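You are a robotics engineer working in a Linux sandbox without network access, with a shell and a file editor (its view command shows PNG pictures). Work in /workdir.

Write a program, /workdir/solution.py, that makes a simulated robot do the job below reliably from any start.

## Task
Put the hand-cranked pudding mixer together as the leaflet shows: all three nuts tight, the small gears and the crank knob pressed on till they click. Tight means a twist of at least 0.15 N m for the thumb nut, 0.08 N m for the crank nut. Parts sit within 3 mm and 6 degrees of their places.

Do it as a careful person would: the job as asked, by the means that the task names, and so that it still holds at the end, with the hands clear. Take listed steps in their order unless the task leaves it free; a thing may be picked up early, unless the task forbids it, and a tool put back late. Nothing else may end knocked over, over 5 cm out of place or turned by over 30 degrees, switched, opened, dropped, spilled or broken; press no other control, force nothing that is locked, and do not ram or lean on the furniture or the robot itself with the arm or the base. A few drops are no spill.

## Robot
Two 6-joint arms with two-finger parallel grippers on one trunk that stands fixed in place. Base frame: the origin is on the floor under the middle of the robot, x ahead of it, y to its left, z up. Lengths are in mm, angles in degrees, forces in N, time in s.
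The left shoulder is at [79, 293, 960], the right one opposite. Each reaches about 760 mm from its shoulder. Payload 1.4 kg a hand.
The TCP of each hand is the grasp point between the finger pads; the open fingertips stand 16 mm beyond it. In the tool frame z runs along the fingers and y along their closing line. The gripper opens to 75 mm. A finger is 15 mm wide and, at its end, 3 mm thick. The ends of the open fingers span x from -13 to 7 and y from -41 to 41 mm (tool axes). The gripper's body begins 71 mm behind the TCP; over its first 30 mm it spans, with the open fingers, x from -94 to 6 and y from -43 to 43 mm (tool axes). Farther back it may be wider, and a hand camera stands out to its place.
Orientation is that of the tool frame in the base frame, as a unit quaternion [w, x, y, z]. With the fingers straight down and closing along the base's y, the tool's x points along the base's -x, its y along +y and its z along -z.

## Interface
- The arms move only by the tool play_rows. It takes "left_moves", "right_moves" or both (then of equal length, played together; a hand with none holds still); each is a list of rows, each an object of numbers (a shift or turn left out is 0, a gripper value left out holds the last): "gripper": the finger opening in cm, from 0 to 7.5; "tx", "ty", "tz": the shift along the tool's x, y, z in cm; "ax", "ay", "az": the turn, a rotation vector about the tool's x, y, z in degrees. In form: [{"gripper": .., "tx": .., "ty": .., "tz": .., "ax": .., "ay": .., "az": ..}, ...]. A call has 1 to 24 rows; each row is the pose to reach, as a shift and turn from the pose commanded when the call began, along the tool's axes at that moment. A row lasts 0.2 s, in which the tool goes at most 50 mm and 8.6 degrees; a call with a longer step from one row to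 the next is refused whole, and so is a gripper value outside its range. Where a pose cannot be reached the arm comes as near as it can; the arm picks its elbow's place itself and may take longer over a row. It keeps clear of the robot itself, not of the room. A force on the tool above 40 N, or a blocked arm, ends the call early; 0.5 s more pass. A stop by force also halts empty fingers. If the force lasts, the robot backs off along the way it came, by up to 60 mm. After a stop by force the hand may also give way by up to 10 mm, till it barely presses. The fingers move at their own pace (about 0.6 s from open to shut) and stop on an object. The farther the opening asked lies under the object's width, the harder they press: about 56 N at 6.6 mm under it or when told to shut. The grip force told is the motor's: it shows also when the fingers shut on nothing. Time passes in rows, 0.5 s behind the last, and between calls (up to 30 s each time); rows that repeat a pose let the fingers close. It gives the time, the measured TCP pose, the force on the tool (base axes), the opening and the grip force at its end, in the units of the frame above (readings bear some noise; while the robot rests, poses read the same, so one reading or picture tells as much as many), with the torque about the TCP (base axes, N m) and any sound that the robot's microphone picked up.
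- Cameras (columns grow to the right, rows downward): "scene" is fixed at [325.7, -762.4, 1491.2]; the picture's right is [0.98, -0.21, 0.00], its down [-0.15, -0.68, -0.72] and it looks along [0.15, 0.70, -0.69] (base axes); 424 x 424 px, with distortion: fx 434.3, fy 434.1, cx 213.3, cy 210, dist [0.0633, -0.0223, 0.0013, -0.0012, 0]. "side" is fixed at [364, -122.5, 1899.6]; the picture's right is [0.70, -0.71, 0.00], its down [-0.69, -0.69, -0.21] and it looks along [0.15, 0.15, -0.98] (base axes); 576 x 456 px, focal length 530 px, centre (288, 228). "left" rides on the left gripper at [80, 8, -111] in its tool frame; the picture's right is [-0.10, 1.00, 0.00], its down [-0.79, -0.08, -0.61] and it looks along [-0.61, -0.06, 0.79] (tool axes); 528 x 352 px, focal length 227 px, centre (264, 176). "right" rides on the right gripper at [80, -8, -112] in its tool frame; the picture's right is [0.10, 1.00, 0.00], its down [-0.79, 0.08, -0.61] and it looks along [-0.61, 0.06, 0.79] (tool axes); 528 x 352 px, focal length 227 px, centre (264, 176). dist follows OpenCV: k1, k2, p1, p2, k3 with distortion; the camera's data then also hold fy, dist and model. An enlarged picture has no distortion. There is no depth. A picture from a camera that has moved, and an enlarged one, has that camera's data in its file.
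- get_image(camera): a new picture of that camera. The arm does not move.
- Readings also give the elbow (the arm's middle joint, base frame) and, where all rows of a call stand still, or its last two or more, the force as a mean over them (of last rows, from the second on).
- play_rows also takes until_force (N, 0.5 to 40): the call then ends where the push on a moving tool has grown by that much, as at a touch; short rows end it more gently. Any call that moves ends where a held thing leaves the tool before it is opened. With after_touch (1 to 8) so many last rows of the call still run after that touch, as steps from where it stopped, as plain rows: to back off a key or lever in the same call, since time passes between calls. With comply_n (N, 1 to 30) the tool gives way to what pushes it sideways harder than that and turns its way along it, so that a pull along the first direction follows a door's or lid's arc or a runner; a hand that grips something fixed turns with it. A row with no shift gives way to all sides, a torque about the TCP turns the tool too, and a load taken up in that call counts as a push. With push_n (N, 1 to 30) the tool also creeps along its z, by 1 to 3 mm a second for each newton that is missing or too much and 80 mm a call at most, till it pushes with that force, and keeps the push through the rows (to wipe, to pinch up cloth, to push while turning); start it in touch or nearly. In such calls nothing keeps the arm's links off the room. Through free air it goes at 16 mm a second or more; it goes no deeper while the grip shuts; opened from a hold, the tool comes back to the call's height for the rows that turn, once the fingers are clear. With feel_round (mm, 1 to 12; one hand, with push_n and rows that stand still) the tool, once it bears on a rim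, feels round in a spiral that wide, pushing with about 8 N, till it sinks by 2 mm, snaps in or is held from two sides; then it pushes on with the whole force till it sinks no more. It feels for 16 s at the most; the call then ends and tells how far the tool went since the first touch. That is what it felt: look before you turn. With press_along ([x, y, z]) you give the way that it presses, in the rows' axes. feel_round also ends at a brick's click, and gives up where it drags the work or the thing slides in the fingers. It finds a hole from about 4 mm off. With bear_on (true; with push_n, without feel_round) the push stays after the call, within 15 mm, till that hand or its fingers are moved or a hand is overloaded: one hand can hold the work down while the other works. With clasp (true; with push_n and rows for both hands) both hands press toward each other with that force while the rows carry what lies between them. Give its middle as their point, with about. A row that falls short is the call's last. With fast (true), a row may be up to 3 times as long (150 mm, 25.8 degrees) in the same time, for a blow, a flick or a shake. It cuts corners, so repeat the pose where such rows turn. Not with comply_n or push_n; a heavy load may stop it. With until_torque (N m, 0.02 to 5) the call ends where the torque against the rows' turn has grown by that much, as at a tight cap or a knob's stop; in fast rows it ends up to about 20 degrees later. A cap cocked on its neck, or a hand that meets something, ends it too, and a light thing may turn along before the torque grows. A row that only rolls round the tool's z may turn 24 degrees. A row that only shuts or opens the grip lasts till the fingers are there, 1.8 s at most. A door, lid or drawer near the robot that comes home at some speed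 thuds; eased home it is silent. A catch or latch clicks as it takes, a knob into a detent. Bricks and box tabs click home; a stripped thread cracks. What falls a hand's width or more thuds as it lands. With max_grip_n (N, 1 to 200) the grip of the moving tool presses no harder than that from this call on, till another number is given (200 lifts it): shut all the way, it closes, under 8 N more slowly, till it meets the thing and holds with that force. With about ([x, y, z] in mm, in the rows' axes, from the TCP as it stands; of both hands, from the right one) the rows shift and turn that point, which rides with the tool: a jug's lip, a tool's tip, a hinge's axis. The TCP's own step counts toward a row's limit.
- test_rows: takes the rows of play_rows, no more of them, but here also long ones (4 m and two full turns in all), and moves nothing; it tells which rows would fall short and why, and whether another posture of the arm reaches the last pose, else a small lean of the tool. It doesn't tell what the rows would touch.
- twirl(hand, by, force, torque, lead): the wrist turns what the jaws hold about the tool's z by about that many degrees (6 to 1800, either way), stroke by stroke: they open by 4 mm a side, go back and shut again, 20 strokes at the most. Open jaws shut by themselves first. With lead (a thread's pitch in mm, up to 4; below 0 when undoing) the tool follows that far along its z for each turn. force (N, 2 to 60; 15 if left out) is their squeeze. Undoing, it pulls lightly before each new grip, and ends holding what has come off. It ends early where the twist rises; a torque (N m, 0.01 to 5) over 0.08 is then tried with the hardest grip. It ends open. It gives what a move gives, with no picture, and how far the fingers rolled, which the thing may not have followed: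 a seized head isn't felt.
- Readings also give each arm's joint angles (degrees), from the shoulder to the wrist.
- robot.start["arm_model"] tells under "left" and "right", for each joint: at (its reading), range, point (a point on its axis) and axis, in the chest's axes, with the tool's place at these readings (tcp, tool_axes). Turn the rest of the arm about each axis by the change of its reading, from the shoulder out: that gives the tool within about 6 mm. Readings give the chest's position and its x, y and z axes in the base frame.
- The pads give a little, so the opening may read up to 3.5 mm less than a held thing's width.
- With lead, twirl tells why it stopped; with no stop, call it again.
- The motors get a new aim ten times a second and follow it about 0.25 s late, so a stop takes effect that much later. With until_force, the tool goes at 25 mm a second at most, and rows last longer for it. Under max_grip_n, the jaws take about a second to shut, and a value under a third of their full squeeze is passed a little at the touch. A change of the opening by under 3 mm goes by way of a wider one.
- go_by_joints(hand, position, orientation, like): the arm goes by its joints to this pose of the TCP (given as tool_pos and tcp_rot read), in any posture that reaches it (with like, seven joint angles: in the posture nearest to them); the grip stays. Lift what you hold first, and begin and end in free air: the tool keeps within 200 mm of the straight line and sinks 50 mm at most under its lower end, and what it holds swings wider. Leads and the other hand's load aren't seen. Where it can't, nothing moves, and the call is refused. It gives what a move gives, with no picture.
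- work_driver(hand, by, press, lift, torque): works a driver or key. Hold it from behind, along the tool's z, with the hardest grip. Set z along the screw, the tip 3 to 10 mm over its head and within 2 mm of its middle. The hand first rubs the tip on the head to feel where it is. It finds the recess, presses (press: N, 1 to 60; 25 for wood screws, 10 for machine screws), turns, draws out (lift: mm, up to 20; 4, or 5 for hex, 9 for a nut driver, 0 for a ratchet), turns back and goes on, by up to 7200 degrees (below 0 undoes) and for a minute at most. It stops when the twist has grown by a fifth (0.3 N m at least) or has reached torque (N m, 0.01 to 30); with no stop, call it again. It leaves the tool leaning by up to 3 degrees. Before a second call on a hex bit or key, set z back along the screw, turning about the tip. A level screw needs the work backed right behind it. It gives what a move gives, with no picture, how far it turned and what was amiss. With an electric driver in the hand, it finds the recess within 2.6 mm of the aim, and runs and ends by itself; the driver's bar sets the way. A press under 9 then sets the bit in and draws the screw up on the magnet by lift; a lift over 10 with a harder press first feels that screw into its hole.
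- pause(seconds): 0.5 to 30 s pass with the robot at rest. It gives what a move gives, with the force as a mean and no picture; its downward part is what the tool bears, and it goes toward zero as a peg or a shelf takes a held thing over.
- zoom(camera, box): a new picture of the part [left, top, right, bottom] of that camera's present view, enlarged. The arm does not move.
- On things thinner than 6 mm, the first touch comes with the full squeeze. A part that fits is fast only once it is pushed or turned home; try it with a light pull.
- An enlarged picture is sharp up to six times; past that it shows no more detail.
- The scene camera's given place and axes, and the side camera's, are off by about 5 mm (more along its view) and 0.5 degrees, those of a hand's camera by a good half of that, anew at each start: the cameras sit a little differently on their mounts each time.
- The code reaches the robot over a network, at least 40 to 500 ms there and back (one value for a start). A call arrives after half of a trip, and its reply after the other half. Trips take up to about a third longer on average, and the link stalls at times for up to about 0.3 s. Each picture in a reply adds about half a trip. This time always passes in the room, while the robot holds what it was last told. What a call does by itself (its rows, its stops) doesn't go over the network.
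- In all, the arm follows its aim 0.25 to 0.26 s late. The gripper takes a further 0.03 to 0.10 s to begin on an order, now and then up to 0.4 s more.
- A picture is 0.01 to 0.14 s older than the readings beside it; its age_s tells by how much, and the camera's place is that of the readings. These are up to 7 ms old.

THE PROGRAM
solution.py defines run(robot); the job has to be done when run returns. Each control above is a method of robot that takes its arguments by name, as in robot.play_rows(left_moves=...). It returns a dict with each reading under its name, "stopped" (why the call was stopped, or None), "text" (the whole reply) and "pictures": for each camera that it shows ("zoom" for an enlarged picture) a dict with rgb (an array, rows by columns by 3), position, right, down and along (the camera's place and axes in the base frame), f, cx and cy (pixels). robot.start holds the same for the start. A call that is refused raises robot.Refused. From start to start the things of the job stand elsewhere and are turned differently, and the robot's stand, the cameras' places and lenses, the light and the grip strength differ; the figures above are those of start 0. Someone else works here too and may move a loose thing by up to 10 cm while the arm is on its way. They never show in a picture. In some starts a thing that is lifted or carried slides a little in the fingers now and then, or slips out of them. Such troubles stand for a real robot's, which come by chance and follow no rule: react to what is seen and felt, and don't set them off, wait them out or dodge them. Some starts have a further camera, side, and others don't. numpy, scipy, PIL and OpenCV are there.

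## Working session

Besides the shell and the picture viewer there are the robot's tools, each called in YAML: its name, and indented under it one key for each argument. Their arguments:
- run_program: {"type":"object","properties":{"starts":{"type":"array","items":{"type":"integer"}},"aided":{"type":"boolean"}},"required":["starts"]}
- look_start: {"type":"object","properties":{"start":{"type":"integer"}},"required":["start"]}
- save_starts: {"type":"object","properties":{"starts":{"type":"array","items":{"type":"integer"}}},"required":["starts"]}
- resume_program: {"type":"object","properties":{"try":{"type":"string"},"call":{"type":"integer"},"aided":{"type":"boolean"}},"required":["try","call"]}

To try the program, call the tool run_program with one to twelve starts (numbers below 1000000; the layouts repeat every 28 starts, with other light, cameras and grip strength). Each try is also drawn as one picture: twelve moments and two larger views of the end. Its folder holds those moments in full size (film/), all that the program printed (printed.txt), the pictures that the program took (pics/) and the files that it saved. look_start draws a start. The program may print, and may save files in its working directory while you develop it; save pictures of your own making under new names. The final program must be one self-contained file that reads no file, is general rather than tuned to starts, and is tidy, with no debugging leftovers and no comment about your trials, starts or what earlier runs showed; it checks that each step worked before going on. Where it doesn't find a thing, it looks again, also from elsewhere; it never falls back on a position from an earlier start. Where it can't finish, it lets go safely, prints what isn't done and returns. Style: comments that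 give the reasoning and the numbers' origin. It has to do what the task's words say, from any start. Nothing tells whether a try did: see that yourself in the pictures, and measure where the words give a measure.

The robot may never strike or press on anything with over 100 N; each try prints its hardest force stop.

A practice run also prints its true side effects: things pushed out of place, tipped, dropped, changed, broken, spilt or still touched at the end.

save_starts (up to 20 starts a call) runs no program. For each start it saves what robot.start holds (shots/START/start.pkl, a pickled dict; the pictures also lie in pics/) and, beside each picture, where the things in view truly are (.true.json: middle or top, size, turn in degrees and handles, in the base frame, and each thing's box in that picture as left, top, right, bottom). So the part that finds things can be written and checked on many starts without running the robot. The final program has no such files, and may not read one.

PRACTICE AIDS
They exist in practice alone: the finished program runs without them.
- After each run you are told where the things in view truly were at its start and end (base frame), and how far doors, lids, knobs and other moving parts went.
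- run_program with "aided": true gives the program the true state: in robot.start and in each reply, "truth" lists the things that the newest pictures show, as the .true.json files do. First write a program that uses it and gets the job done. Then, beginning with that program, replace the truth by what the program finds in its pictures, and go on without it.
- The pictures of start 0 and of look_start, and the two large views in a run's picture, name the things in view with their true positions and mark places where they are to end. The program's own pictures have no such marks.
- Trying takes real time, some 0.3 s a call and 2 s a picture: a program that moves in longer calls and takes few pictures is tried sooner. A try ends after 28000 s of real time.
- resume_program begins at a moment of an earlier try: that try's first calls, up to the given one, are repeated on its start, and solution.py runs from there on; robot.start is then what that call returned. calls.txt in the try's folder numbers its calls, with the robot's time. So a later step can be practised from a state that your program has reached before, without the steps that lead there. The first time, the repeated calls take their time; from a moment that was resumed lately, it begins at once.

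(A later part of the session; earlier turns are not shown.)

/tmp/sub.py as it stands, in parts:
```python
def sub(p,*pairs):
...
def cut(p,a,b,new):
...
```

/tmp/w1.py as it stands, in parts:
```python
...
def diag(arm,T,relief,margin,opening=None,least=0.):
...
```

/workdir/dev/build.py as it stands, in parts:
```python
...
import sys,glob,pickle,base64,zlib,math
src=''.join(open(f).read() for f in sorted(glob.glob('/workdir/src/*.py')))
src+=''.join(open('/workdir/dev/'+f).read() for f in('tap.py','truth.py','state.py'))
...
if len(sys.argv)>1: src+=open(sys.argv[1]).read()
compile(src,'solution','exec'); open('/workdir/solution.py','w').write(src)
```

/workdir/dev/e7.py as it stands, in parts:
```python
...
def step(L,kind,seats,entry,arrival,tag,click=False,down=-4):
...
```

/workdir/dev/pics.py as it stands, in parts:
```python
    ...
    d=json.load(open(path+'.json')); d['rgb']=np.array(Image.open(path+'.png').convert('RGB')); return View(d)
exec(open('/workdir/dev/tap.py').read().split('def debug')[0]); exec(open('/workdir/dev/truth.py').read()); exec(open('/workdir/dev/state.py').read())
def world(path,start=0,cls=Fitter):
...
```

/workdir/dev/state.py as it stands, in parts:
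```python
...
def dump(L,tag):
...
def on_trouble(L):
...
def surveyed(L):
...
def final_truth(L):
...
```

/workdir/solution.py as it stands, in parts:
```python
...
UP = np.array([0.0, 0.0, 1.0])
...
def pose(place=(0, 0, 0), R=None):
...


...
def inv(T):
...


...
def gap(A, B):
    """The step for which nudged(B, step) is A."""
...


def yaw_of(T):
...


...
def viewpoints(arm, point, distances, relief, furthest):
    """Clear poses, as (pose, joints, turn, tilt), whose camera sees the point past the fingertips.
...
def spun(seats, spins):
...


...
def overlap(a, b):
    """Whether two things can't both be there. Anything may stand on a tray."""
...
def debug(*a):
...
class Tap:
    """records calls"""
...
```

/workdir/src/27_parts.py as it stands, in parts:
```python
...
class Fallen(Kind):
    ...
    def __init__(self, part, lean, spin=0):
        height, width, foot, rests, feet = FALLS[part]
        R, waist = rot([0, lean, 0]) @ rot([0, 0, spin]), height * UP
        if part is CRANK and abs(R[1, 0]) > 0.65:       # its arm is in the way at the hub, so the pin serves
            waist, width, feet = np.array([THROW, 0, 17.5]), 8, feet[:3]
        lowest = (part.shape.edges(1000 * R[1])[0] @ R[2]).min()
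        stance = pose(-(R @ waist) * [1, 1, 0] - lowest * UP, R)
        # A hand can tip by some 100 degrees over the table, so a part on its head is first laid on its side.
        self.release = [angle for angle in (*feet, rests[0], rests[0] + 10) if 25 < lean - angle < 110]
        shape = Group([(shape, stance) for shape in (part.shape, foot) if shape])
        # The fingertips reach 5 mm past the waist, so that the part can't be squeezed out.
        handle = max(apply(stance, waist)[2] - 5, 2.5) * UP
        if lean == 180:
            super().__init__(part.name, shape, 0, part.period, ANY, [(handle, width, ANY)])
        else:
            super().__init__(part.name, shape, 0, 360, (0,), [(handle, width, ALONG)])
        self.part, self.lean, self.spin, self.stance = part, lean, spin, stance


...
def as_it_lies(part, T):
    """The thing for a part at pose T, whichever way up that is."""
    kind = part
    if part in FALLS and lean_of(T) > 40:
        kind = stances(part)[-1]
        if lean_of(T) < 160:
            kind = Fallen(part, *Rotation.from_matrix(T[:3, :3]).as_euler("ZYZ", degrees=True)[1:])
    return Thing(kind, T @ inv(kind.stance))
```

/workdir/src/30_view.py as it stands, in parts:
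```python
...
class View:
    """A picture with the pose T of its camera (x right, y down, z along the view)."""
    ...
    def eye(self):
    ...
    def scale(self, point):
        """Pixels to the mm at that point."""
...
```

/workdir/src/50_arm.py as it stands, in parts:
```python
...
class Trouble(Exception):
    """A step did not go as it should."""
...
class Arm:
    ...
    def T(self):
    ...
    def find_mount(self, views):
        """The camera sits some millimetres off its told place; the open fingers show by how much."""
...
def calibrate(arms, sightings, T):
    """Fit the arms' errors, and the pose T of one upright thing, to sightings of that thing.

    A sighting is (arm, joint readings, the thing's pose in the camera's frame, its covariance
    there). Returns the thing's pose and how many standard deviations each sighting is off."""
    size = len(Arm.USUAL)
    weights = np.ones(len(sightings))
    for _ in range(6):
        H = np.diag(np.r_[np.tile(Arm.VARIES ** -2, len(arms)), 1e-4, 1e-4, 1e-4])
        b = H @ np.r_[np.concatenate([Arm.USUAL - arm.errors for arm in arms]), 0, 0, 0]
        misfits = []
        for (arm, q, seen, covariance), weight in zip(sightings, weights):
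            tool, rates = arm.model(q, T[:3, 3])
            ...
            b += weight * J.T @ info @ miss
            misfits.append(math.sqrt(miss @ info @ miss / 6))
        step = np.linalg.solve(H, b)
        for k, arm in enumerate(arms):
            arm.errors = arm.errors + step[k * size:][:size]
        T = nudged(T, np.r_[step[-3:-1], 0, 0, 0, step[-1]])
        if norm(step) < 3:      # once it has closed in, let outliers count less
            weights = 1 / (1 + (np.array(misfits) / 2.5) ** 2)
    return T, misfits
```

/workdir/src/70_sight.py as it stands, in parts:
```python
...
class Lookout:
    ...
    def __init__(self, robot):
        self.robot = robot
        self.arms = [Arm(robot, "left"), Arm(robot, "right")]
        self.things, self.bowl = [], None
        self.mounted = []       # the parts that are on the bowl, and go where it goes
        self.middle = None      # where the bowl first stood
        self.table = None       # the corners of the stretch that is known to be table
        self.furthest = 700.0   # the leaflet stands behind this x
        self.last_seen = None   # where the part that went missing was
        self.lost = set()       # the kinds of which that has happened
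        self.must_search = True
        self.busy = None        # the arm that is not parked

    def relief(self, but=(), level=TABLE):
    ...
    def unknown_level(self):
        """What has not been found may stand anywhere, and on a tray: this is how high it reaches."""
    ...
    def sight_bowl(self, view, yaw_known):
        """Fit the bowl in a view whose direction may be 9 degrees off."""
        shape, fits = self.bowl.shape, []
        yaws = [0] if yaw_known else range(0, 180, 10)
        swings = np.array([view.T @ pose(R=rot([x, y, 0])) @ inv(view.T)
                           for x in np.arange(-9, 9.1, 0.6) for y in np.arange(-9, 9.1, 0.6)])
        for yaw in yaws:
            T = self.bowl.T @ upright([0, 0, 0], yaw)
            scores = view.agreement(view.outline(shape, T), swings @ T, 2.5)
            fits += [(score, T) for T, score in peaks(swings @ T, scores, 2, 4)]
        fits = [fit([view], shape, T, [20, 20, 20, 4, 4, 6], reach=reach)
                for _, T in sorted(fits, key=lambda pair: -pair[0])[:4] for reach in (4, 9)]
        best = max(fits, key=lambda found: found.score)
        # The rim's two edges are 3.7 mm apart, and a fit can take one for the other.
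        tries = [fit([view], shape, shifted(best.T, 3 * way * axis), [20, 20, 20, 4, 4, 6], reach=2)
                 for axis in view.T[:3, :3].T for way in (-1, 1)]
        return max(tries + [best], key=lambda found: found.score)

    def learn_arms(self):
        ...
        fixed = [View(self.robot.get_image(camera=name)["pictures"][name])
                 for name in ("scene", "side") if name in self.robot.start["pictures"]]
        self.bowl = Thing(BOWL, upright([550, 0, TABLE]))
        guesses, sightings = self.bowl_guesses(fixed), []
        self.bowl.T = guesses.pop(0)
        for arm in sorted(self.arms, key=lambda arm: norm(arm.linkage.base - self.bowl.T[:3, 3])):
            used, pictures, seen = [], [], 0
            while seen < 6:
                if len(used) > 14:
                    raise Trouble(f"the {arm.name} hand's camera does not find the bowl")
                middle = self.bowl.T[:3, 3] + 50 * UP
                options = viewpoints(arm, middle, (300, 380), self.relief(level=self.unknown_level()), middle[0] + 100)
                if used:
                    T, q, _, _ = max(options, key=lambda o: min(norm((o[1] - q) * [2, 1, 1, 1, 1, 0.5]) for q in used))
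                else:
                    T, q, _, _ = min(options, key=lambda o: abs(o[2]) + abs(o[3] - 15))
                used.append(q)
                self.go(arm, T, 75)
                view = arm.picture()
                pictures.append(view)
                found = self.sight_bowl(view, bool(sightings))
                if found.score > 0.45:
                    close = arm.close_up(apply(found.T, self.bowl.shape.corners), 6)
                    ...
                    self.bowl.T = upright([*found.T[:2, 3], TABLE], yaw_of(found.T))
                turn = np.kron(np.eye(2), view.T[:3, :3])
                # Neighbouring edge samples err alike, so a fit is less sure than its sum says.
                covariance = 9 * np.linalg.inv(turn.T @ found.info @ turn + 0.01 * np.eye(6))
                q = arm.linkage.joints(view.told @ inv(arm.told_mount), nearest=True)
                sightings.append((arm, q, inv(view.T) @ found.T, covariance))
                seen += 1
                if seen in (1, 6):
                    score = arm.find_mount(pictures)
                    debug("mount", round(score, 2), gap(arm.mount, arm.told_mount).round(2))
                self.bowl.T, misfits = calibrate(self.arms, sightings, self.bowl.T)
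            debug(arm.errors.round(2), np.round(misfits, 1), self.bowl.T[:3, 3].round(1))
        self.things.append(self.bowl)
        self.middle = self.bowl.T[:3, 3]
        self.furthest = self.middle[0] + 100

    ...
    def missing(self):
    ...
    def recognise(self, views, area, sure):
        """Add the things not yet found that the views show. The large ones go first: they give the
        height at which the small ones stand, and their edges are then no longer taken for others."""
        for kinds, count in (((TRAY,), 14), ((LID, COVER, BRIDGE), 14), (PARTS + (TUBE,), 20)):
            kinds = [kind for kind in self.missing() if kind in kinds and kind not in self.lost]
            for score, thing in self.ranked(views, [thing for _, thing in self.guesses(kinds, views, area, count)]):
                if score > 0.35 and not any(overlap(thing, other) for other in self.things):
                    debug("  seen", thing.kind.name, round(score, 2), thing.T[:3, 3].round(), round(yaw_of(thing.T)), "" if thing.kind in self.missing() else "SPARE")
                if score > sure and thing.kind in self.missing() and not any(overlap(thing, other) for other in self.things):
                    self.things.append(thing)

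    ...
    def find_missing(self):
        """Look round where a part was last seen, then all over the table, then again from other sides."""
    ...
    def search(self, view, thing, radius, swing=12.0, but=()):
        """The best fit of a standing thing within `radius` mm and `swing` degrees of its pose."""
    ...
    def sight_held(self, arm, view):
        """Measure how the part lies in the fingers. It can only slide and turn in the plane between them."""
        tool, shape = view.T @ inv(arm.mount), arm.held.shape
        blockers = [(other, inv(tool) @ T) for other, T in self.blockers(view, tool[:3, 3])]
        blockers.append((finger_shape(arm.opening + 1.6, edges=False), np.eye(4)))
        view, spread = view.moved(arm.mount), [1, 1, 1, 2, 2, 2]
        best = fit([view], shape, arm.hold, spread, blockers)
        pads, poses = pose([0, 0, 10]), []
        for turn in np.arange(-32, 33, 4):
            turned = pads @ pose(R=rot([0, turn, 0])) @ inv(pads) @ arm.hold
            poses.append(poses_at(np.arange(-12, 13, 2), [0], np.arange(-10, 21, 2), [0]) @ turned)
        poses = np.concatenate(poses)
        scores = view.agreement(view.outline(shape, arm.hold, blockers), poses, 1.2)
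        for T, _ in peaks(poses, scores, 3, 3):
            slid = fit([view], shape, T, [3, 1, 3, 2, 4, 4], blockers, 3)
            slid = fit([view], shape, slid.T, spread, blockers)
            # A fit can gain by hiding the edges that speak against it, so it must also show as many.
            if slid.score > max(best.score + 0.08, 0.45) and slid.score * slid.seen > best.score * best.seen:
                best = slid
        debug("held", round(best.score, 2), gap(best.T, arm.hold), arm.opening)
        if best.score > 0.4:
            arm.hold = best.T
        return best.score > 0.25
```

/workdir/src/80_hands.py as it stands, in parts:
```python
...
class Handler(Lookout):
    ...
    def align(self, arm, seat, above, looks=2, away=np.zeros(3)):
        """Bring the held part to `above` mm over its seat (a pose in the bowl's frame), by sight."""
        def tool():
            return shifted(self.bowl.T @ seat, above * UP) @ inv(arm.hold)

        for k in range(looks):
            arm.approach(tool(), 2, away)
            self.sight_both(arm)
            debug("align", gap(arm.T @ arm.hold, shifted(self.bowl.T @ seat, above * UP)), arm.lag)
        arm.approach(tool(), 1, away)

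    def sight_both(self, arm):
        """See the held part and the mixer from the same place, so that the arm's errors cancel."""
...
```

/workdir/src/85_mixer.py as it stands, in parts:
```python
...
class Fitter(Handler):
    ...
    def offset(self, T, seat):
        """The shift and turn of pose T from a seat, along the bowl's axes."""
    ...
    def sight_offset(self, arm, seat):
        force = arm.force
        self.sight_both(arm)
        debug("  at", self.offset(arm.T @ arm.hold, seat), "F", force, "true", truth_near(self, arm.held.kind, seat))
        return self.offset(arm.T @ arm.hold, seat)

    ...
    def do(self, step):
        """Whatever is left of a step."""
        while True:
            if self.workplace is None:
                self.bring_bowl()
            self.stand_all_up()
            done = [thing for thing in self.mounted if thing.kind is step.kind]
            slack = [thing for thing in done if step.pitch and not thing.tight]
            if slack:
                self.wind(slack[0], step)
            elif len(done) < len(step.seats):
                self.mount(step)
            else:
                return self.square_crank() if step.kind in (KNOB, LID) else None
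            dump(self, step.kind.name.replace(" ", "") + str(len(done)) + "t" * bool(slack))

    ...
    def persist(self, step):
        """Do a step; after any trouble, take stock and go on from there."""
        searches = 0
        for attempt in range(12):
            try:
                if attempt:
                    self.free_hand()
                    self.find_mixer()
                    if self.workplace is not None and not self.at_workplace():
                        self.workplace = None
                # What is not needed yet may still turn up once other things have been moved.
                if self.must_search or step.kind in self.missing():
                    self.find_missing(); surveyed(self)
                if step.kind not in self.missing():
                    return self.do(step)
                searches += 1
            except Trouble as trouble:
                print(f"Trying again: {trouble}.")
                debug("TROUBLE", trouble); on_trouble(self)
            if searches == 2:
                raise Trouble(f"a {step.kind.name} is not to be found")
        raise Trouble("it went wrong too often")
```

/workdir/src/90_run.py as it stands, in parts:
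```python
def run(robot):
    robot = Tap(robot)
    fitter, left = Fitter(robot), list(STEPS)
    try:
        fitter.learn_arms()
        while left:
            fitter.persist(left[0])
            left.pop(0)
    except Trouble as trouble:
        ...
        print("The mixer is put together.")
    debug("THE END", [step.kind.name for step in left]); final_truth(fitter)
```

View /tmp/a.png

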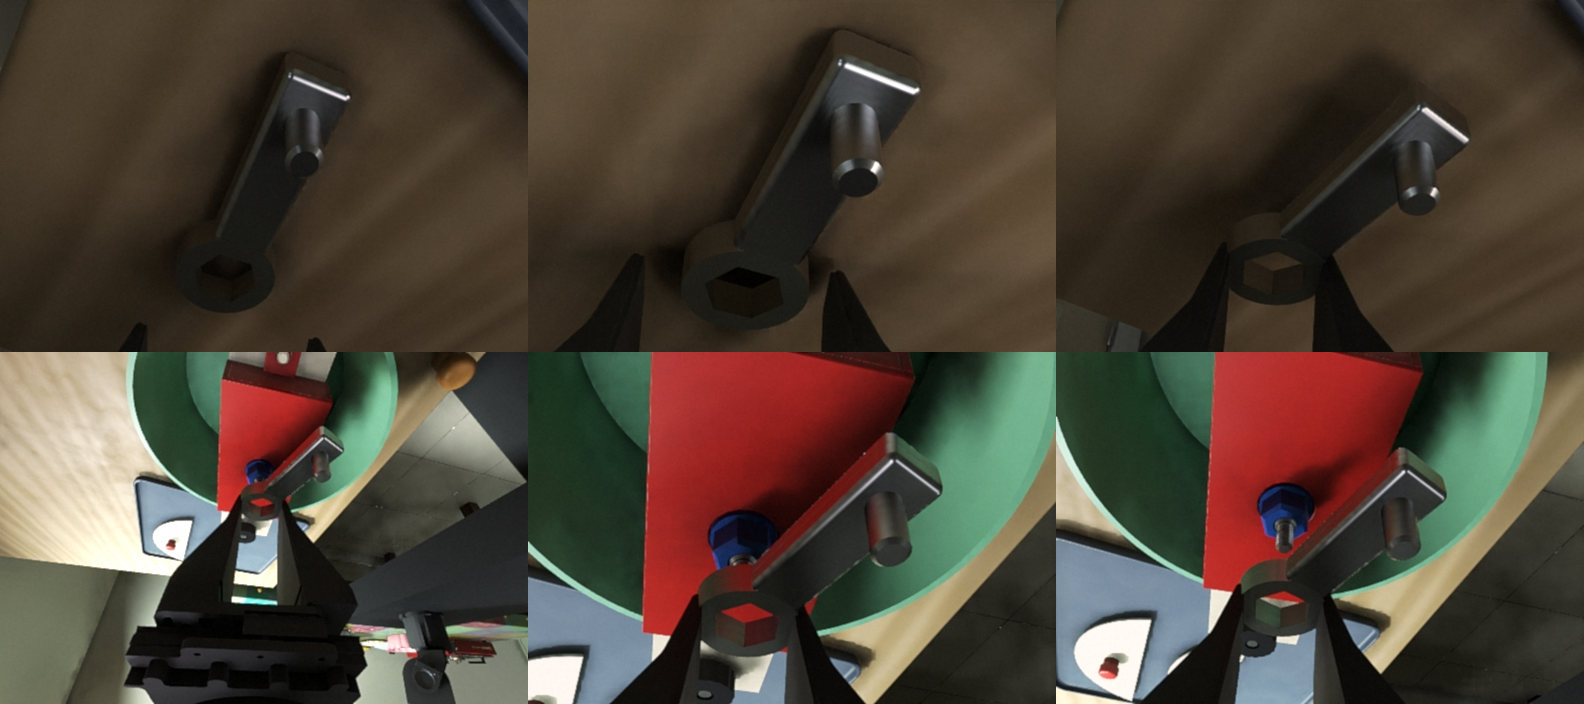

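```bash
cd /workdir; cat src/30_view.py; cat dev/state.py | head -60
```

```text
# ======================================================================================
# Pictures, and fitting shapes to their edges
# ======================================================================================

def sample(image, pixels):
    grid = np.asarray(pixels, np.float32).reshape(len(pixels), -1, 2)
    values = cv2.remap(image, grid, None, cv2.INTER_LINEAR, borderMode=cv2.BORDER_REPLICATE)
    return values.reshape(np.shape(pixels)[:-1] + image.shape[2:])


def brightness(colours):
    return (colours[..., 0] + colours[..., 1] + colours[..., 2]) / 3


class View:
    """A picture with the pose T of its camera (x right, y down, z along the view)."""

    def __init__(self, picture, T=None, cover=()):
        self.rgb = np.asarray(picture["rgb"])
        self.size = np.array(self.rgb.shape[1::-1])
        self.f = float(picture["f"])
        self.centre = np.array([picture["cx"], picture["cy"]]) - 0.5     # pixel middles
        if picture.get("dist") is not None:
            lens = np.array([[self.f, 0, self.centre[0]], [0, self.f, self.centre[1]], [0, 0, 1]])
            self.rgb = cv2.undistort(self.rgb, lens, np.array(picture["dist"], float))
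        self.told = camera_pose(picture)
        self.T = self.told if T is None else T
        self.cover = list(cover)        # (shape, pose in the camera's frame): the own hand
        self.free = None                # if given: 1 for the pixels that no known thing explains

    @property
    def eye(self):
        return self.T[:3, 3]

    def moved(self, T):
        """The same picture, taken as from another pose, with nothing known to hide it."""
        view = copy.copy(self)
        view.T, view.cover = T, []
        return view

    def without(self, things, decks=()):
        """The same view, with the hand and the (shape, pose) things blotted out of its grain. The
        decks stay as they are, since parts may lie on them."""
        view = copy.copy(self)
        view.free = np.ones(self.rgb.shape[:2], np.uint8)
        things = [(shape, self.T @ T) for shape, T in self.cover] + list(things)
        patches = [(apply(T, corners), 0) for shape, T in things for corners in shape.hulls] + [(deck, 1) for deck in decks]
        for corners, free in sorted(patches, key=lambda patch: patch[0][:, 2].max() + patch[1]):
            if self.local(corners)[:, 2].min() > 20:
                outline = cv2.convexHull(self.pixels(corners).round().astype(np.int32))
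                cv2.fillConvexPoly(view.free, outline, free)
                cv2.polylines(view.free, [outline], True, 0, 9)     # allows for 3 mm of error
        return view

    def frame(self, points, margin):
        """A box to enlarge that holds the points; six times is the most that gains detail."""
        pixels = self.pixels(points)
        low, high = pixels.min(0), pixels.max(0)
        share = ((high - low + 2 * margin * self.scale(np.mean(points, 0))) / self.size).max()
        size = np.round(self.size * np.clip(share, 1 / 6, 1))
        corner = np.clip(np.round((low + high - size) / 2), 0, self.size - size)
        return np.r_[corner, corner + size].astype(int).tolist()

    def local(self, points):
        return (points - self.eye) @ self.T[:3, :3]

    def pixels(self, points):
        local = self.local(np.asarray(points, float))
        return self.f * local[..., :2] / np.maximum(local[..., 2:], 1.0) + self.centre

    def rays(self, pixels):
        flat = (np.asarray(pixels, float) - self.centre) / self.f
        return np.concatenate([flat, np.ones_like(flat[..., :1])], -1) @ self.T[:3, :3].T

    def on_plane(self, pixels, z):
        rays = self.rays(pixels)
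        return self.eye + rays * (z - self.eye[2]) / np.minimum(rays[..., 2:], -1e-3)

    def scale(self, point):
        """Pixels to the mm at that point."""
        return self.f / max(self.local(np.asarray(point, float))[2], 40.0)

    def frames(self, points):
        """Which points are in the picture, by 3 pixels or more."""
        u, v = self.pixels(points).T
        return (u > 3) & (u < self.size[0] - 4) & (v > 3) & (v < self.size[1] - 4) & (self.local(points)[:, 2] > 20)

    def shows(self, points, things=()):
        """Which points are in the picture and not behind the hand or the (shape, pose) things."""
        shown = self.frames(points)
        blockers = [(shape, self.T @ T, 1.2) for shape, T in self.cover]
        for shape, T, grow in blockers + [(shape, T, 0.0) for shape, T in things]:
            back = inv(T)
            shown[shown] = ~shape.hides(apply(back, self.eye), apply(back, points[shown]), grow)
        return shown

    # Only the latest results are kept: for all the views of a search they would fill half a gigabyte.
    @functools.lru_cache(8)
    def blurred(self, sigma):
        return cv2.GaussianBlur(self.rgb.astype(np.float32), (0, 0), sigma)

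    @functools.lru_cache(8)
    def grain(self, sigma=0):
        """Edge strength times (cos, sin) of twice the edge's angle, spread by `sigma` pixels.

        Clutter averages out to nothing in such a map, while an outline adds up."""
        if sigma:
            return cv2.GaussianBlur(self.grain(), (0, 0), sigma) * math.hypot(1, sigma / 1.4)
        image = self.blurred(0.8)
        gx, gy = (cv2.Sobel(image, cv2.CV_32F, *d, scale=0.25) for d in ((1, 0), (0, 1)))
        level = (brightness(image) + 25) ** 2 / 3
        parts = np.dstack([brightness(gx * gx - gy * gy) / level, 2 * brightness(gx * gy) / level])
        return parts * ((1 if self.free is None else self.free) / (lengths(parts) + 0.15 ** 2))[..., None]

    def agreement(self, edges, poses, blur, most=160):
        """For each pose: how well the picture's grain follows the edges (own frame), within `blur` mm.
        With several columns of weights, there is a score for each."""
        if len(edges[0]) < 8 or not len(poses):
            return np.zeros(len(poses))
        if len(edges[0]) > most:
            edges = [part[np.linspace(0, len(part) - 1, most).astype(int)] for part in edges]
        points, tangents, weights = (np.asarray(part, np.float32) for part in edges)
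        local = (inv(self.T)[:3] @ poses).astype(np.float32).transpose(1, 0, 2)
        sigma = min(max(blur * self.f / max(float(local[2, :, 3].mean()), 40), 1), 24)
        image = self.grain(round(1.4 ** round(math.log(sigma, 1.4))))       # a few widths serve for all
        scores = []
        for first in range(0, len(poses), 200):     # in batches that fit the processor's cache
            turns, shifts = local[:, first:first + 200, :3], local[:, first:first + 200, 3:]
            (x, y, z), (dx, dy, dz) = turns @ points.T + shifts, turns @ tangents.T
            z = np.maximum(z, 20)
            x, y = x / z, y / z
            dx, dy = dx - x * dz, dy - y * dz
            grain = cv2.remap(image, self.f * x + float(self.centre[0]), self.f * y + float(self.centre[1]), cv2.INTER_LINEAR)
            xx, yy = dx * dx, dy * dy
            match = (grain[..., 0] * (yy - xx) - grain[..., 1] * 2 * dx * dy) / (xx + yy + 1e-9)
            scores.append(np.minimum(match, 1) @ weights)
        return np.concatenate(scores) / (weights.sum(0) + 1e-9)

    def outline(self, shape, T, things=()):
        """The shape's visible edge samples (own frame): points, tangents, weights."""
        points, tangents, weights = shape.edges(apply(inv(T), self.eye))
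        shown = self.shows(apply(T, points), [(shape, T), *things])
        return points[shown], tangents[shown], weights[shown]

    def across(self, points, tangents):
        """Pixels of edge points, and unit vectors across the edge there."""
        pixels = self.pixels(points)
        along = unit(self.pixels(points + 0.1 * tangents) - pixels)
        return pixels, np.stack([-along[..., 1], along[..., 0]], -1)

    def steps_near(self, pixels, normals, reach, keep=4):
        """The strongest colour steps within `reach` pixels across each edge sample.

        Returns their offsets in pixels and their strengths (0 to 1). Strength is contrast
        relative to the brightness there, so that shade and sunlight count alike."""
        stride = max(1, round(reach / 14))
        offsets = np.arange(-math.ceil(reach / stride) - 2, math.ceil(reach / stride) + 3) * stride
        line = pixels[:, None] + offsets[:, None] * normals[:, None]
        along = np.stack([normals[:, 1], -normals[:, 0]], 1)[:, None] * 1.5 * stride
        image = self.blurred(0.7 * stride)
        before, middle, after = (sample(image, line + k * along) for k in (-1, 0, 1))
        profile = (before + middle + after) / 3
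        slope = lengths(profile[:, 2:] - profile[:, :-2])
        askew = lengths(after - before)[:, 1:-1] / 1.5
        contrast = np.maximum(slope - askew, 0) / (brightness(profile[:, 1:-1]) + 25)
        left, peak, right = slope[:, :-2], slope[:, 1:-1], slope[:, 2:]
        strength = contrast[:, 1:-1] ** 2 / (contrast[:, 1:-1] ** 2 + 0.12 ** 2)
        strength *= (peak >= left) & (peak > right)
        place = offsets[2:-2] + stride * (right - left) / (2 * np.maximum(2 * peak - left - right, 1e-3))
        best = np.argsort(-strength, 1)[:, :keep]
        return np.take_along_axis(place, best, 1), np.take_along_axis(strength, best, 1)


def camera_pose(picture):
    axes = np.c_[picture["right"], picture["down"], picture["along"]]
    return pose(picture["position"], Rotation.from_matrix(axes).as_matrix())


class Fit:
    """A fitted pose T, the share `score` of its visible edges that the pictures bear out, that share among the
    edges of the `weakest` direction, their length `seen` in mm, and the information matrix `info` of T."""

    def __init__(self, T, score=0.0, weakest=0.0, seen=0.0, info=None):
        self.T, self.score, self.weakest, self.seen = T, score, weakest, seen
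        self.info = np.zeros((6, 6)) if info is None else info


def edge_terms(view, shape, T, things, reach):
    """For the visible samples: how each moves across its edge per step of T (pixels), the
    picture's steps near it, their strengths, the sample's weight and normal, and pixels to the mm."""
    points, tangents, weights = view.outline(shape, T, things)
    if len(points) < 4:
        return None
    points = apply(T, points)
    pixels, normals = view.across(points, tangents @ T[:3, :3].T)
    local = view.local(points)
    scale = view.f / local[:, 2]
    sway = np.c_[normals, -(normals * local[:, :2]).sum(1) / local[:, 2]] * scale[:, None]
    sway = sway @ view.T[:3, :3].T
    rows = np.c_[sway, np.radians(np.cross(points - T[:3, 3], sway))]
    offsets, strengths = view.steps_near(pixels, normals, max(3.0, reach * np.median(scale)))
    return rows, offsets, strengths, weights, normals, scale


def fit(views, shape, T, spread, things=(), reach=2.0, anchor=None):
    """Draw the shape from pose T onto the edges in the views.

    `spread` holds six standard deviations (or their covariance) round `anchor` (T if left
    out); `reach` is how far in mm the edges may lie from where T puts them."""
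    spread = np.asarray(spread, float)
    prior = np.linalg.inv(spread) if spread.ndim == 2 else np.diag(spread ** -2.0)
    anchor = T if anchor is None else anchor
    reaches = [reach]
    while reaches[-1] > 0.7:
        reaches.append(reaches[-1] / 2.2)
    for reach in reaches + reaches[-1:]:
        terms = [t for t in (edge_terms(v, shape, T, things, reach) for v in views) if t]
        if not terms:
            return Fit(T)
        rows, offsets, strengths, weights, normals, scale = map(np.concatenate, zip(*terms))
        step, pull = np.zeros(6), gap(anchor, T)
        for width in (0.6, 0.5, 0.4, 0.3, 0.3, 0.3):
            # Each sample is shared among its steps by their nearness; 0.15 stands for "none".
            sigma = np.maximum(width * reach * scale, 0.7)
            miss = offsets - (rows @ step)[:, None]
            like = strengths * np.exp(-0.5 * (miss / sigma[:, None]) ** 2)
            share = like / (like.sum(1, keepdims=True) + 0.15) * (weights / sigma ** 2)[:, None]
            info = rows.T @ (rows * share.sum(1)[:, None])
            step = np.linalg.solve(info + prior, rows.T @ (share * offsets).sum(1) + prior @ pull)
        T = nudged(T, step)
    miss = (offsets - (rows @ step)[:, None]) / np.maximum(0.3 * scale, 0.9)[:, None]
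    borne = (strengths * np.exp(-0.5 * miss ** 2)).max(1)
    dealt = weights[:, None] * (normals @ ring(1, 16).T) ** 8
    return Fit(T, float(borne @ weights / weights.sum()), float((borne @ dealt / (dealt.sum(0) + 1e-9)).min()),
               weights.sum() * shape.pitch, info)


def poses_at(xs, ys, zs, yaws):
    """Upright poses on a grid."""
    x, y, z, yaw = (part.ravel() for part in np.meshgrid(xs, ys, zs, np.radians(yaws)))
    poses = np.tile(np.eye(4), (len(x), 1, 1))
    poses[:, :3, 3] = np.c_[x, y, z]
    poses[:, 0, 0], poses[:, 1, 0] = np.cos(yaw), np.sin(yaw)
    poses[:, 1, 1], poses[:, 0, 1] = np.cos(yaw), -np.sin(yaw)
    return poses


def peaks(poses, scores, count, apart):
    """The best poses that lie at least `apart` mm from each other, with their scores."""
    found, scores = [], scores.copy()
    while len(found) < count and len(scores) and scores.max() > 0:
        best = scores.argmax()
        found.append((poses[best], scores[best]))
        scores[lengths(poses[:, :3, 3] - poses[best, :3, 3]) < apart] = 0
    return found


import base64, zlib
class _KINDS(dict):
    def __missing__(s,n): return Fallen(s[n[0]],*n[1:]) if isinstance(n,tuple) else stances(s[n[:-1]])[int(n[-1])]
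class _KN(dict):
    def __missing__(s,k): return (k.name,k.lean,k.spin) if k.lean else k.name
KINDS=_KINDS({p.name:p for p in PARTS+(BOWL,TRAY,TUBE)}); KN=_KN()
def dump(L,tag):
    th=L.things
    d=dict(things=[(KN[t.kind],t.T,None,t.tight) for t in th],mounted=[th.index(t) for t in L.mounted],
        start={k:L.robot.start0[k] for k in('arm_model','chest position')},busy=L.arms.index(L.busy),tried=[(KN[k],T) for k,T in L.tried],
        arms=[dict({k:getattr(a,k) for k in('errors','aim','lag','tries','mount','told_mount','hold','read','opening')},held=th.index(a.held) if a.held in th else None,
                   grip=a.grip and dict(vars(a.grip),kind=KN[a.grip.kind])) for a in L.arms],
        attrs={k:v for k,v in vars(L).items() if isinstance(v,(int,float,bool,np.ndarray,np.floating))})
    n=len(L.robot.log)-1+L.robot.before
    d['calls']=n; pickle.dump(d,open(f'state_{tag}.pkl','wb')); debug('== STATE',tag,'call',n,'t',round(time.time()-T0))
def load_state(L,d,live=False):
    L.things=[]
    for n,T,home,tight in d['things']:
        t=Thing(KINDS[n],pose(T[:3,3],Rotation.from_matrix(T[:3,:3]).as_matrix())); t.tight=tight; L.things.append(t)
    L.mounted=[L.things[i] for i in d['mounted']]; L.busy=L.arms[d['busy']]; L.tried=[(KINDS[n],T) for n,T in d['tried']]
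    L.bowl=[t for t in L.things if t.kind is BOWL][0]; vars(L).update(d['attrs'])
    for a,s in zip(L.arms,d['arms']):
        vars(a).update({k:v for k,v in s.items() if not(live and k in('read','opening'))}); a.held=None if s['held'] is None else L.things[s['held']]; a.told_mounts=[a.told_mount]
        if s['grip']: a.grip=Grip.__new__(Grip); vars(a.grip).update(s['grip'],kind=KINDS[s['grip']['kind']])
    return L
def restore(cls,robot,blob):
    st=dict(robot._r.pause(seconds=0.5))
    d=min((pickle.loads(zlib.decompress(base64.b64decode(b))) for b in blob),key=lambda d:sum(norm(a['read'][:3,3]-st[n+'_tool_pos']) for a,n in zip(d['arms'],('left','right'))))
    st.update(d['start'])
    st['pictures']={n:robot._r.get_image(camera=n)['pictures'][n] for n in('left','right')}
    robot.start=robot.start0=st; robot.before=d['calls']+3
    return load_state(cls(robot),d,True)
def truth_near(L,kind,seat):
    T=L.robot.seen; b=[t for t in T if t['name']=='mixer bowl']
    if not b: return None
    b=b[0]
    yaw=b['yaw']+np.clip(wrap(yaw_of(L.bowl.T)-b['yaw'],180),-.5,.5)+180*(abs(wrap(yaw_of(L.bowl.T)-b['yaw']))>90)
    B=inv(upright(np.array(b['centre'])-[0,0,56],yaw))
    c=[(gap(B@shifted(true_thing(t).T,(t['centre'][2]-t['size'][2]/2-t['foot_top_z'][0])*UP),seat),t) for t in T if NAMES.get(t['name']) is kind]
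    if not c: return None
    g,t=min(c,key=lambda p:norm(p[0][:3]))
    return f"{g[:3].round(1)} y{round(g[5])} t{t['tilt']}"+(f" BOWLTILT {b['tilt']}" if b['tilt'] else '')
T0=time.time(); NT=[0]
def on_trouble(L):
    NT[0]+=1; dump(L,f'trouble{NT[0]}')
    debug('   truth:','; '.join(f"{t['name']} {t['centre']} y{t['yaw']} t{t['tilt']}" for t in L.robot.seen if t['name'] in NAMES and (t['tilt']>4 or NAMES[t['name']] in L.missing() or t['name']=='mixer bowl' or any(a.held and a.held.kind is NAMES[t['name']] for a in L.arms))))
def surveyed(L):
    dump(L,'surveyed')
    tr=[t for t in L.robot.every.values() if t['name'] in NAMES]; b=[t for t in tr if t['name']=='mixer bowl']
    if b:
        off=L.bowl.T[:3,3]+56*UP-b[0]['centre']; tr=[true_thing(t,off) for t in tr]; out=[]
        for t in L.things:
            e=min([(round(norm((t.T-x.T)[:2,3])),round(wrap(yaw_of(t.T)-yaw_of(x.T),t.kind.period or 1e-6)*(t.kind.period>20))) for x in tr if x.kind is t.kind]+[(999,0)])
            if t.kind is not TUBE and (e[0]>4 or abs(e[1])>4): out.append(f'{t.kind.name} {e}')
        debug('SURVEY off:',out,'missing',[k.name for k in L.missing()])
def final_truth(L):
    if not L.robot.truth: return
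    L.robot.get_image(camera='scene')
    for t in L.mounted: debug('FINAL',t.kind.name,truth_near(L,t.kind,inv(L.bowl.T)@t.T))
def from_truth(L):
```

```bash
cd /workdir; cp -r src /tmp/src_bak9; cat > /tmp/e.py <<'E'
exec(open('/tmp/sub.py').read())
sub('src/70_sight.py',
('''        """Measure how the part lies in the fingers. It can only slide and turn in the plane between them."""''',
'''        """Measure how the part lies in the fingers. It can slide and turn in the plane between them, and
        spin about its handle."""'''),
('''        pads, poses = pose([0, 0, 10]), []
''','''        pads, handle = pose([0, 0, 10]), pose(arm.held.kind.handles[arm.grip.handle][0])
        poses = [np.array(spun([arm.hold @ handle], range(-24, 25, 2))) @ inv(handle)]
'''),
('''        self.busy = None        # the arm that is not parked''','''        self.busy = self.arms[0]        # the arm that is not parked'''),
('''                if score > 0.35 and not any(overlap(thing, other) for other in self.things):
                    debug("  seen", thing.kind.name, round(score, 2), thing.T[:3, 3].round(), round(yaw_of(thing.T)), "" if thing.kind in self.missing() else "SPARE")
''','''                debug_if(score > 0.35 and not any(overlap(thing, other) for other in self.things), "  seen", thing.kind.name, round(score, 2), thing.T[:3, 3].round(), round(yaw_of(thing.T)), "" if thing.kind in self.missing() else "SPARE")
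'''),
('''                    score = arm.find_mount(pictures)
                    debug("mount", round(score, 2), gap(arm.mount, arm.told_mount).round(2))
                self.bowl.T, misfits = calibrate(self.arms, sightings, self.bowl.T)
            debug(arm.errors.round(2), np.round(misfits, 1), self.bowl.T[:3, 3].round(1))
''','''                    arm.find_mount(pictures)
                    debug("mount", gap(arm.mount, arm.told_mount).round(2))
                self.bowl.T = calibrate(self.arms, sightings, self.bowl.T)
            debug(arm.errors.round(2), self.bowl.T[:3, 3].round(1))
'''),
('''                if len(used) > 14:
                    raise Trouble(f"the {arm.name} hand's camera does not find the bowl")
                middle = self.bowl.T[:3, 3] + 50 * UP
                options = viewpoints(arm, middle, (300, 380), self.relief(level=self.unknown_level()), middle[0] + 100)
''','''                middle = self.bowl.T[:3, 3] + 50 * UP
                options = viewpoints(arm, middle, (300, 380), self.relief(level=self.unknown_level()), middle[0] + 100)
                if len(used) > 14 or not options:
                    raise Trouble(f"the {arm.name} hand's camera does not find the bowl")
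'''))
sub('src/50_arm.py',
('''        best = max(fits, key=lambda found: found.score)
        self.mount = inv(best.T) @ self.told_mount
        return best.score
''','''        self.mount = inv(max(fits, key=lambda found: found.score).T) @ self.told_mount
'''),
('''    there). Returns the thing's pose and how many standard deviations each sighting is off."""''','''    there). Returns the thing's pose."""'''),
('''    return T, misfits
''','''    return T
'''))
sub('src/80_hands.py',('for k in range(looks):','for _ in range(looks):'))
sub('src/85_mixer.py',
('''        force = arm.force
        self.sight_both(arm)
        debug("  at", self.offset(arm.T @ arm.hold, seat), "F", force,''','''        self.sight_both(arm)
        debug("  at", self.offset(arm.T @ arm.hold, seat), "F", arm.force,'''),
('''                    self.find_missing(); surveyed(self)
''','''                    self.find_missing()
                    debug_survey(self)
'''),
('''                debug("TROUBLE", trouble); on_trouble(self)
''','''                debug_trouble(self, trouble)
'''),
('''            dump(self, step.kind''','''            debug_dump(self, step.kind'''))
sub('src/90_run.py',('''    debug("THE END", [step.kind.name for step in left]); final_truth(fitter)
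''','''    debug_end(fitter, left)
'''),('''    robot = Tap(robot)
''','''    robot = debug_tap(robot)
'''))
cut('src/30_view.py','    def rays(self, pixels):','    def scale(self, point):','')
sub('src/30_view.py',('''    `spread` holds six standard deviations (or their covariance) round `anchor` (T if left
    out); `reach` is how far in mm the edges may lie from where T puts them."""
    spread = np.asarray(spread, float)
    prior = np.linalg.inv(spread) if spread.ndim == 2 else np.diag(spread ** -2.0)
''','''    `spread` holds six standard deviations round `anchor` (T if left out); `reach` is how far
    in mm the edges may lie from where T puts them."""
    prior = np.diag(np.asarray(spread, float) ** -2)
'''))
open('/workdir/dev/state.py','a').write('''
def debug_if(c,*a):
    if c: debug(*a)
def debug_survey(L): surveyed(L)
def debug_trouble(L,t): debug("TROUBLE",t); on_trouble(L)
def debug_dump(*a): dump(*a)
def debug_end(L,left): debug("THE END",[s.kind.name for s in left]); final_truth(L)
def debug_tap(r): return Tap(r)
def _rays(self, pixels):
    flat = (np.asarray(pixels, float) - self.centre) / self.f
    return np.concatenate([flat, np.ones_like(flat[..., :1])], -1) @ self.T[:3, :3].T
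def _on_plane(self, pixels, z):
    rays = self.rays(pixels)
    return self.eye + rays * (z - self.eye[2]) / np.minimum(rays[..., 2:], -1e-3)
View.rays,View.on_plane=_rays,_on_plane
''')
sub('dev/state.py',("(k.name,k.lean,k.spin) if k.lean","(k.name,k.lean,float(Rotation.from_matrix(k.stance[:3,:3]).as_euler('ZYZ',degrees=True)[2]) if k.lean<180 else 0) if k.lean"))
sub('src/27_parts.py',("self.part, self.lean, self.spin, self.stance = part, lean, spin, stance","self.part, self.lean, self.stance = part, lean, stance"))
E
python3 /tmp/e.py; grep -n "fit(" src/*.py | grep -v "def \|refit" | cut -c1-170; grep -nE "debug|dump|truth|Tap" src/*.py | grep -vE "^[^:]+:[0-9]+: *(robot = )?debug\w*\(.*\)$"
cat > dev/final.py <<'E'
#!/usr/bin/env python3
"""final.py: the clean solution.py"""
import glob,re
src=''.join(open(f).read() for f in sorted(glob.glob('/workdir/src/*.py')))
src=re.sub(r'(?m)^ *(robot = )?debug\w*\(.*\)\n','',src).rstrip()+'\n'
assert not re.search(r'debug|truth\(|truth_|dump\(|Tap\b',src)
compile(src,'solution','exec'); open('/workdir/solution.py','w').write(src); print(src.count('\n'),'lines')
E
python3 dev/final.py; awk 'length>120{n++} length>130{m++} END{print n,m}' solution.py; awk 'length>120{print FNR": "$0}' solution.py
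```

```text
src/50_arm.py:216:        fits = [fit(views, fingers, pose([x, y, 0]), spread, reach=3, anchor=np.eye(4))
src/70_sight.py:73:        fits = [fit([view], shape, T, [20, 20, 20, 4, 4, 6], reach=reach)
src/70_sight.py:77:        tries = [fit([view], shape, shifted(best.T, 3 * way * axis), [20, 20, 20, 4, 4, 6], reach=2)
src/70_sight.py:109:                    found = fit([close], self.bowl.shape, close.T @ inv(view.T) @ found.T, [10, 10, 10, 3, 3, 3])
src/70_sight.py:178:                best = fit([view for _, view in found], thing.shape, best.T, [8, 8, 1, 0.3, 0.3, 3], reach=4)
src/70_sight.py:224:        fits = [fit(views, shape, T, [4, 4, 4, 5, 5, 5], blockers, 3) for T in spun([T], spins)]
src/70_sight.py:227:        return np.mean([fit([view], shape, T, [2, 2, 2, 1, 1, 1], blockers, 3.5).weakest for view in views]), T
src/70_sight.py:313:        fits = [fit([view], thing.shape, T, spread, blockers, reach=1.5 * step) for T, _ in peaks(poses, scores, 2, 3)]
src/70_sight.py:354:            found = fit(views, mixer.shape, T, [4, 4, 0.4, 0.12, 0.12, 2 if shows_turn else 0.01], blockers, 4, level)
src/70_sight.py:379:        best = fit([view], shape, arm.hold, spread, blockers)
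src/70_sight.py:388:            slid = fit([view], shape, T, [3, 1, 3, 2, 4, 4], blockers, 3)
src/70_sight.py:389:            slid = fit([view], shape, slid.T, spread, blockers)
src/85_mixer.py:207:        best = max((fit([view], thing.shape, T, [1, 1, 3, 2, 2, 4], blockers, reach) for T in starts for reach in (1.5, 3)),
src/50_arm.py:20:    # What lies between readings and truth: shift (mm) and tilt of the arm's base, the joints'
src/50_arm.py:57:    # ---- readings and truth ----
2861 lines
31 3
546: CRANK = Kind("crank arm", crank_shape(), 1, 360, ALONG, [((0, 0, 2.5), 28.4, (-30, -15, 0, 15, 30, 150, 165, 180, 195, 210)),
663:         patches = [(apply(T, corners), 0) for shape, T in things for corners in shape.hulls] + [(deck, 1) for deck in decks]
741:             grain = cv2.remap(image, self.f * x + float(self.centre[0]), self.f * y + float(self.centre[1]), cv2.INTER_LINEAR)
1259:              for rise, shift, lean in ((5, 2, 0), (5, 0, 1), (3, 4, 0), (3, 0, 2), (1, 5, 0), (1, 0, 2)) for way in (1, -1)]
1324:                     if relief.room(points, MARGIN) > MARGIN and points[:, 0].max() < furthest and not in_own_way(arm, points):
1436:                     cost = max(cost, waiting) + 5 * is_trapped(arm, tool, grip, relief) + 6 * hidden_share(arm, tool, grip, relief)
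1498:     return [upright([0, 0, 0], round_by) @ pose([90, 0, 73], rot([0, 11.9, 0]) @ facing(flip, tilt)) @ pose([-1, 0, -15])
1552:     return [part.astype(np.float32) for part in (points[rows] - kind.middle, tangents[rows], dealt * weights[rows, None])]
1602:                 scores[k, members] = np.exp(np.log(np.maximum(view.agreement(edges, poses, 0.6 * self.step), 0.02)).mean(1))
1620:         return [(score, Thing(self.kind, turned @ pose(-self.kind.middle))) for T, score in best for turned in spun([T], spins)]
1627:     *slope, rise = linprog([0, 0, 1], -rows, points[:, 2] - relief.under(points), bounds=[(-0.4, 0.4)] * 2 + [(None, None)]).x
1641:             sums += dealt.sum(0) * np.r_[view.agreement((points, tangents, dealt), thing.T[None], 2.5, 2000), np.ones((1, 4))]
1656:         scores = sum(view.without(known).agreement((points, np.tile(along, (120, 1)), np.ones(120)), poses, 2) for view in views)
1838:                     found.append((self.search(view, thing, max(7.0, kind.extent / 10), 45 if kind.period <= 90 else 12), view))
1873:                 if score > sure and thing.kind in self.missing() and not any(overlap(thing, other) for other in self.things):
1902:         score, T = max((self.refit(views, thing) for thing in guesses[:20]), key=lambda pair: pair[0], default=(0, None))
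2124:         self.withdraw(arm, max(15, 6 - self.relief([arm.held]).room(points[points[:, 2] < points[:, 2].min() + 4], 0)), aside)
2221:                     found.append((cost + 0.8 * sum(relief.under(spot, beside) > floor + 9 for beside in (44, 60)), spot + floor * UP))
2277:                     goals = [T for T in goals if take.arm.joints_for(T @ inv(take.grip.hold)) is not None and self.is_free(thing, T, relief)]
2326:         start, others, options = levelled(self.bowl.T), [t for t in self.things if t not in [self.bowl] + self.mounted], []
2334:                     cost = sum(max(r - 430, 330 - r, 0) for r in far) / 14 + max(other - 500, 0) / 40 + max(lids - 480, 0) / 30
2335:                     makes_way = all(norm((thing.T - T)[:2, 3]) > norm((thing.T - start)[:2, 3]) + 40 for thing in self.hemmed_in)
2424:     def __init__(self, kind, seats, entry, arrival=0, on=None, swerve=0, span=0, clicks=False, rest=0, pitch=0, torque=0):
2490:             self.set_aside(thing or min(things, key=lambda thing: reach_of(self.arms, thing.T[:3, 3])[1]), goals[0][:3, 3],
2562:                 if all(arm.joints_for(tool(way, slide, 0, 10, above)) is not None for slide, above in ((4, 12), (-12, -5)))]
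2565:         self.align(arm, tipped(way, 3.5), step.entry + 5, 1 if attempt else 2, -(self.bowl.T @ seat)[:3, :3] @ heading(way))
2575:         ease = np.r_[np.linspace(now, [now[0], now[1], 0, -7], 8), np.linspace([now[0], now[1], 0, -7], [0, 0, 0, -7], 8)]
2588:             shift = shifts.reshape(-1, 3)[cv2.GaussianBlur(odds, (0, 0), 3).argmax()]   # it lands within 0.75 mm of its aim
2611:         best = max((fit([view], thing.shape, T, [1, 1, 3, 2, 2, 4], blockers, reach) for T in starts for reach in (1.5, 3)),
2618:         """Sight errs by up to 1.5 mm and a degree, and a part that has caught somewhere stands 5 mm or more too high."""
2629:         taken = [apply(inv(self.bowl.T) @ thing.T, thing.kind.middle) for thing in self.mounted if thing.kind is step.kind]
```

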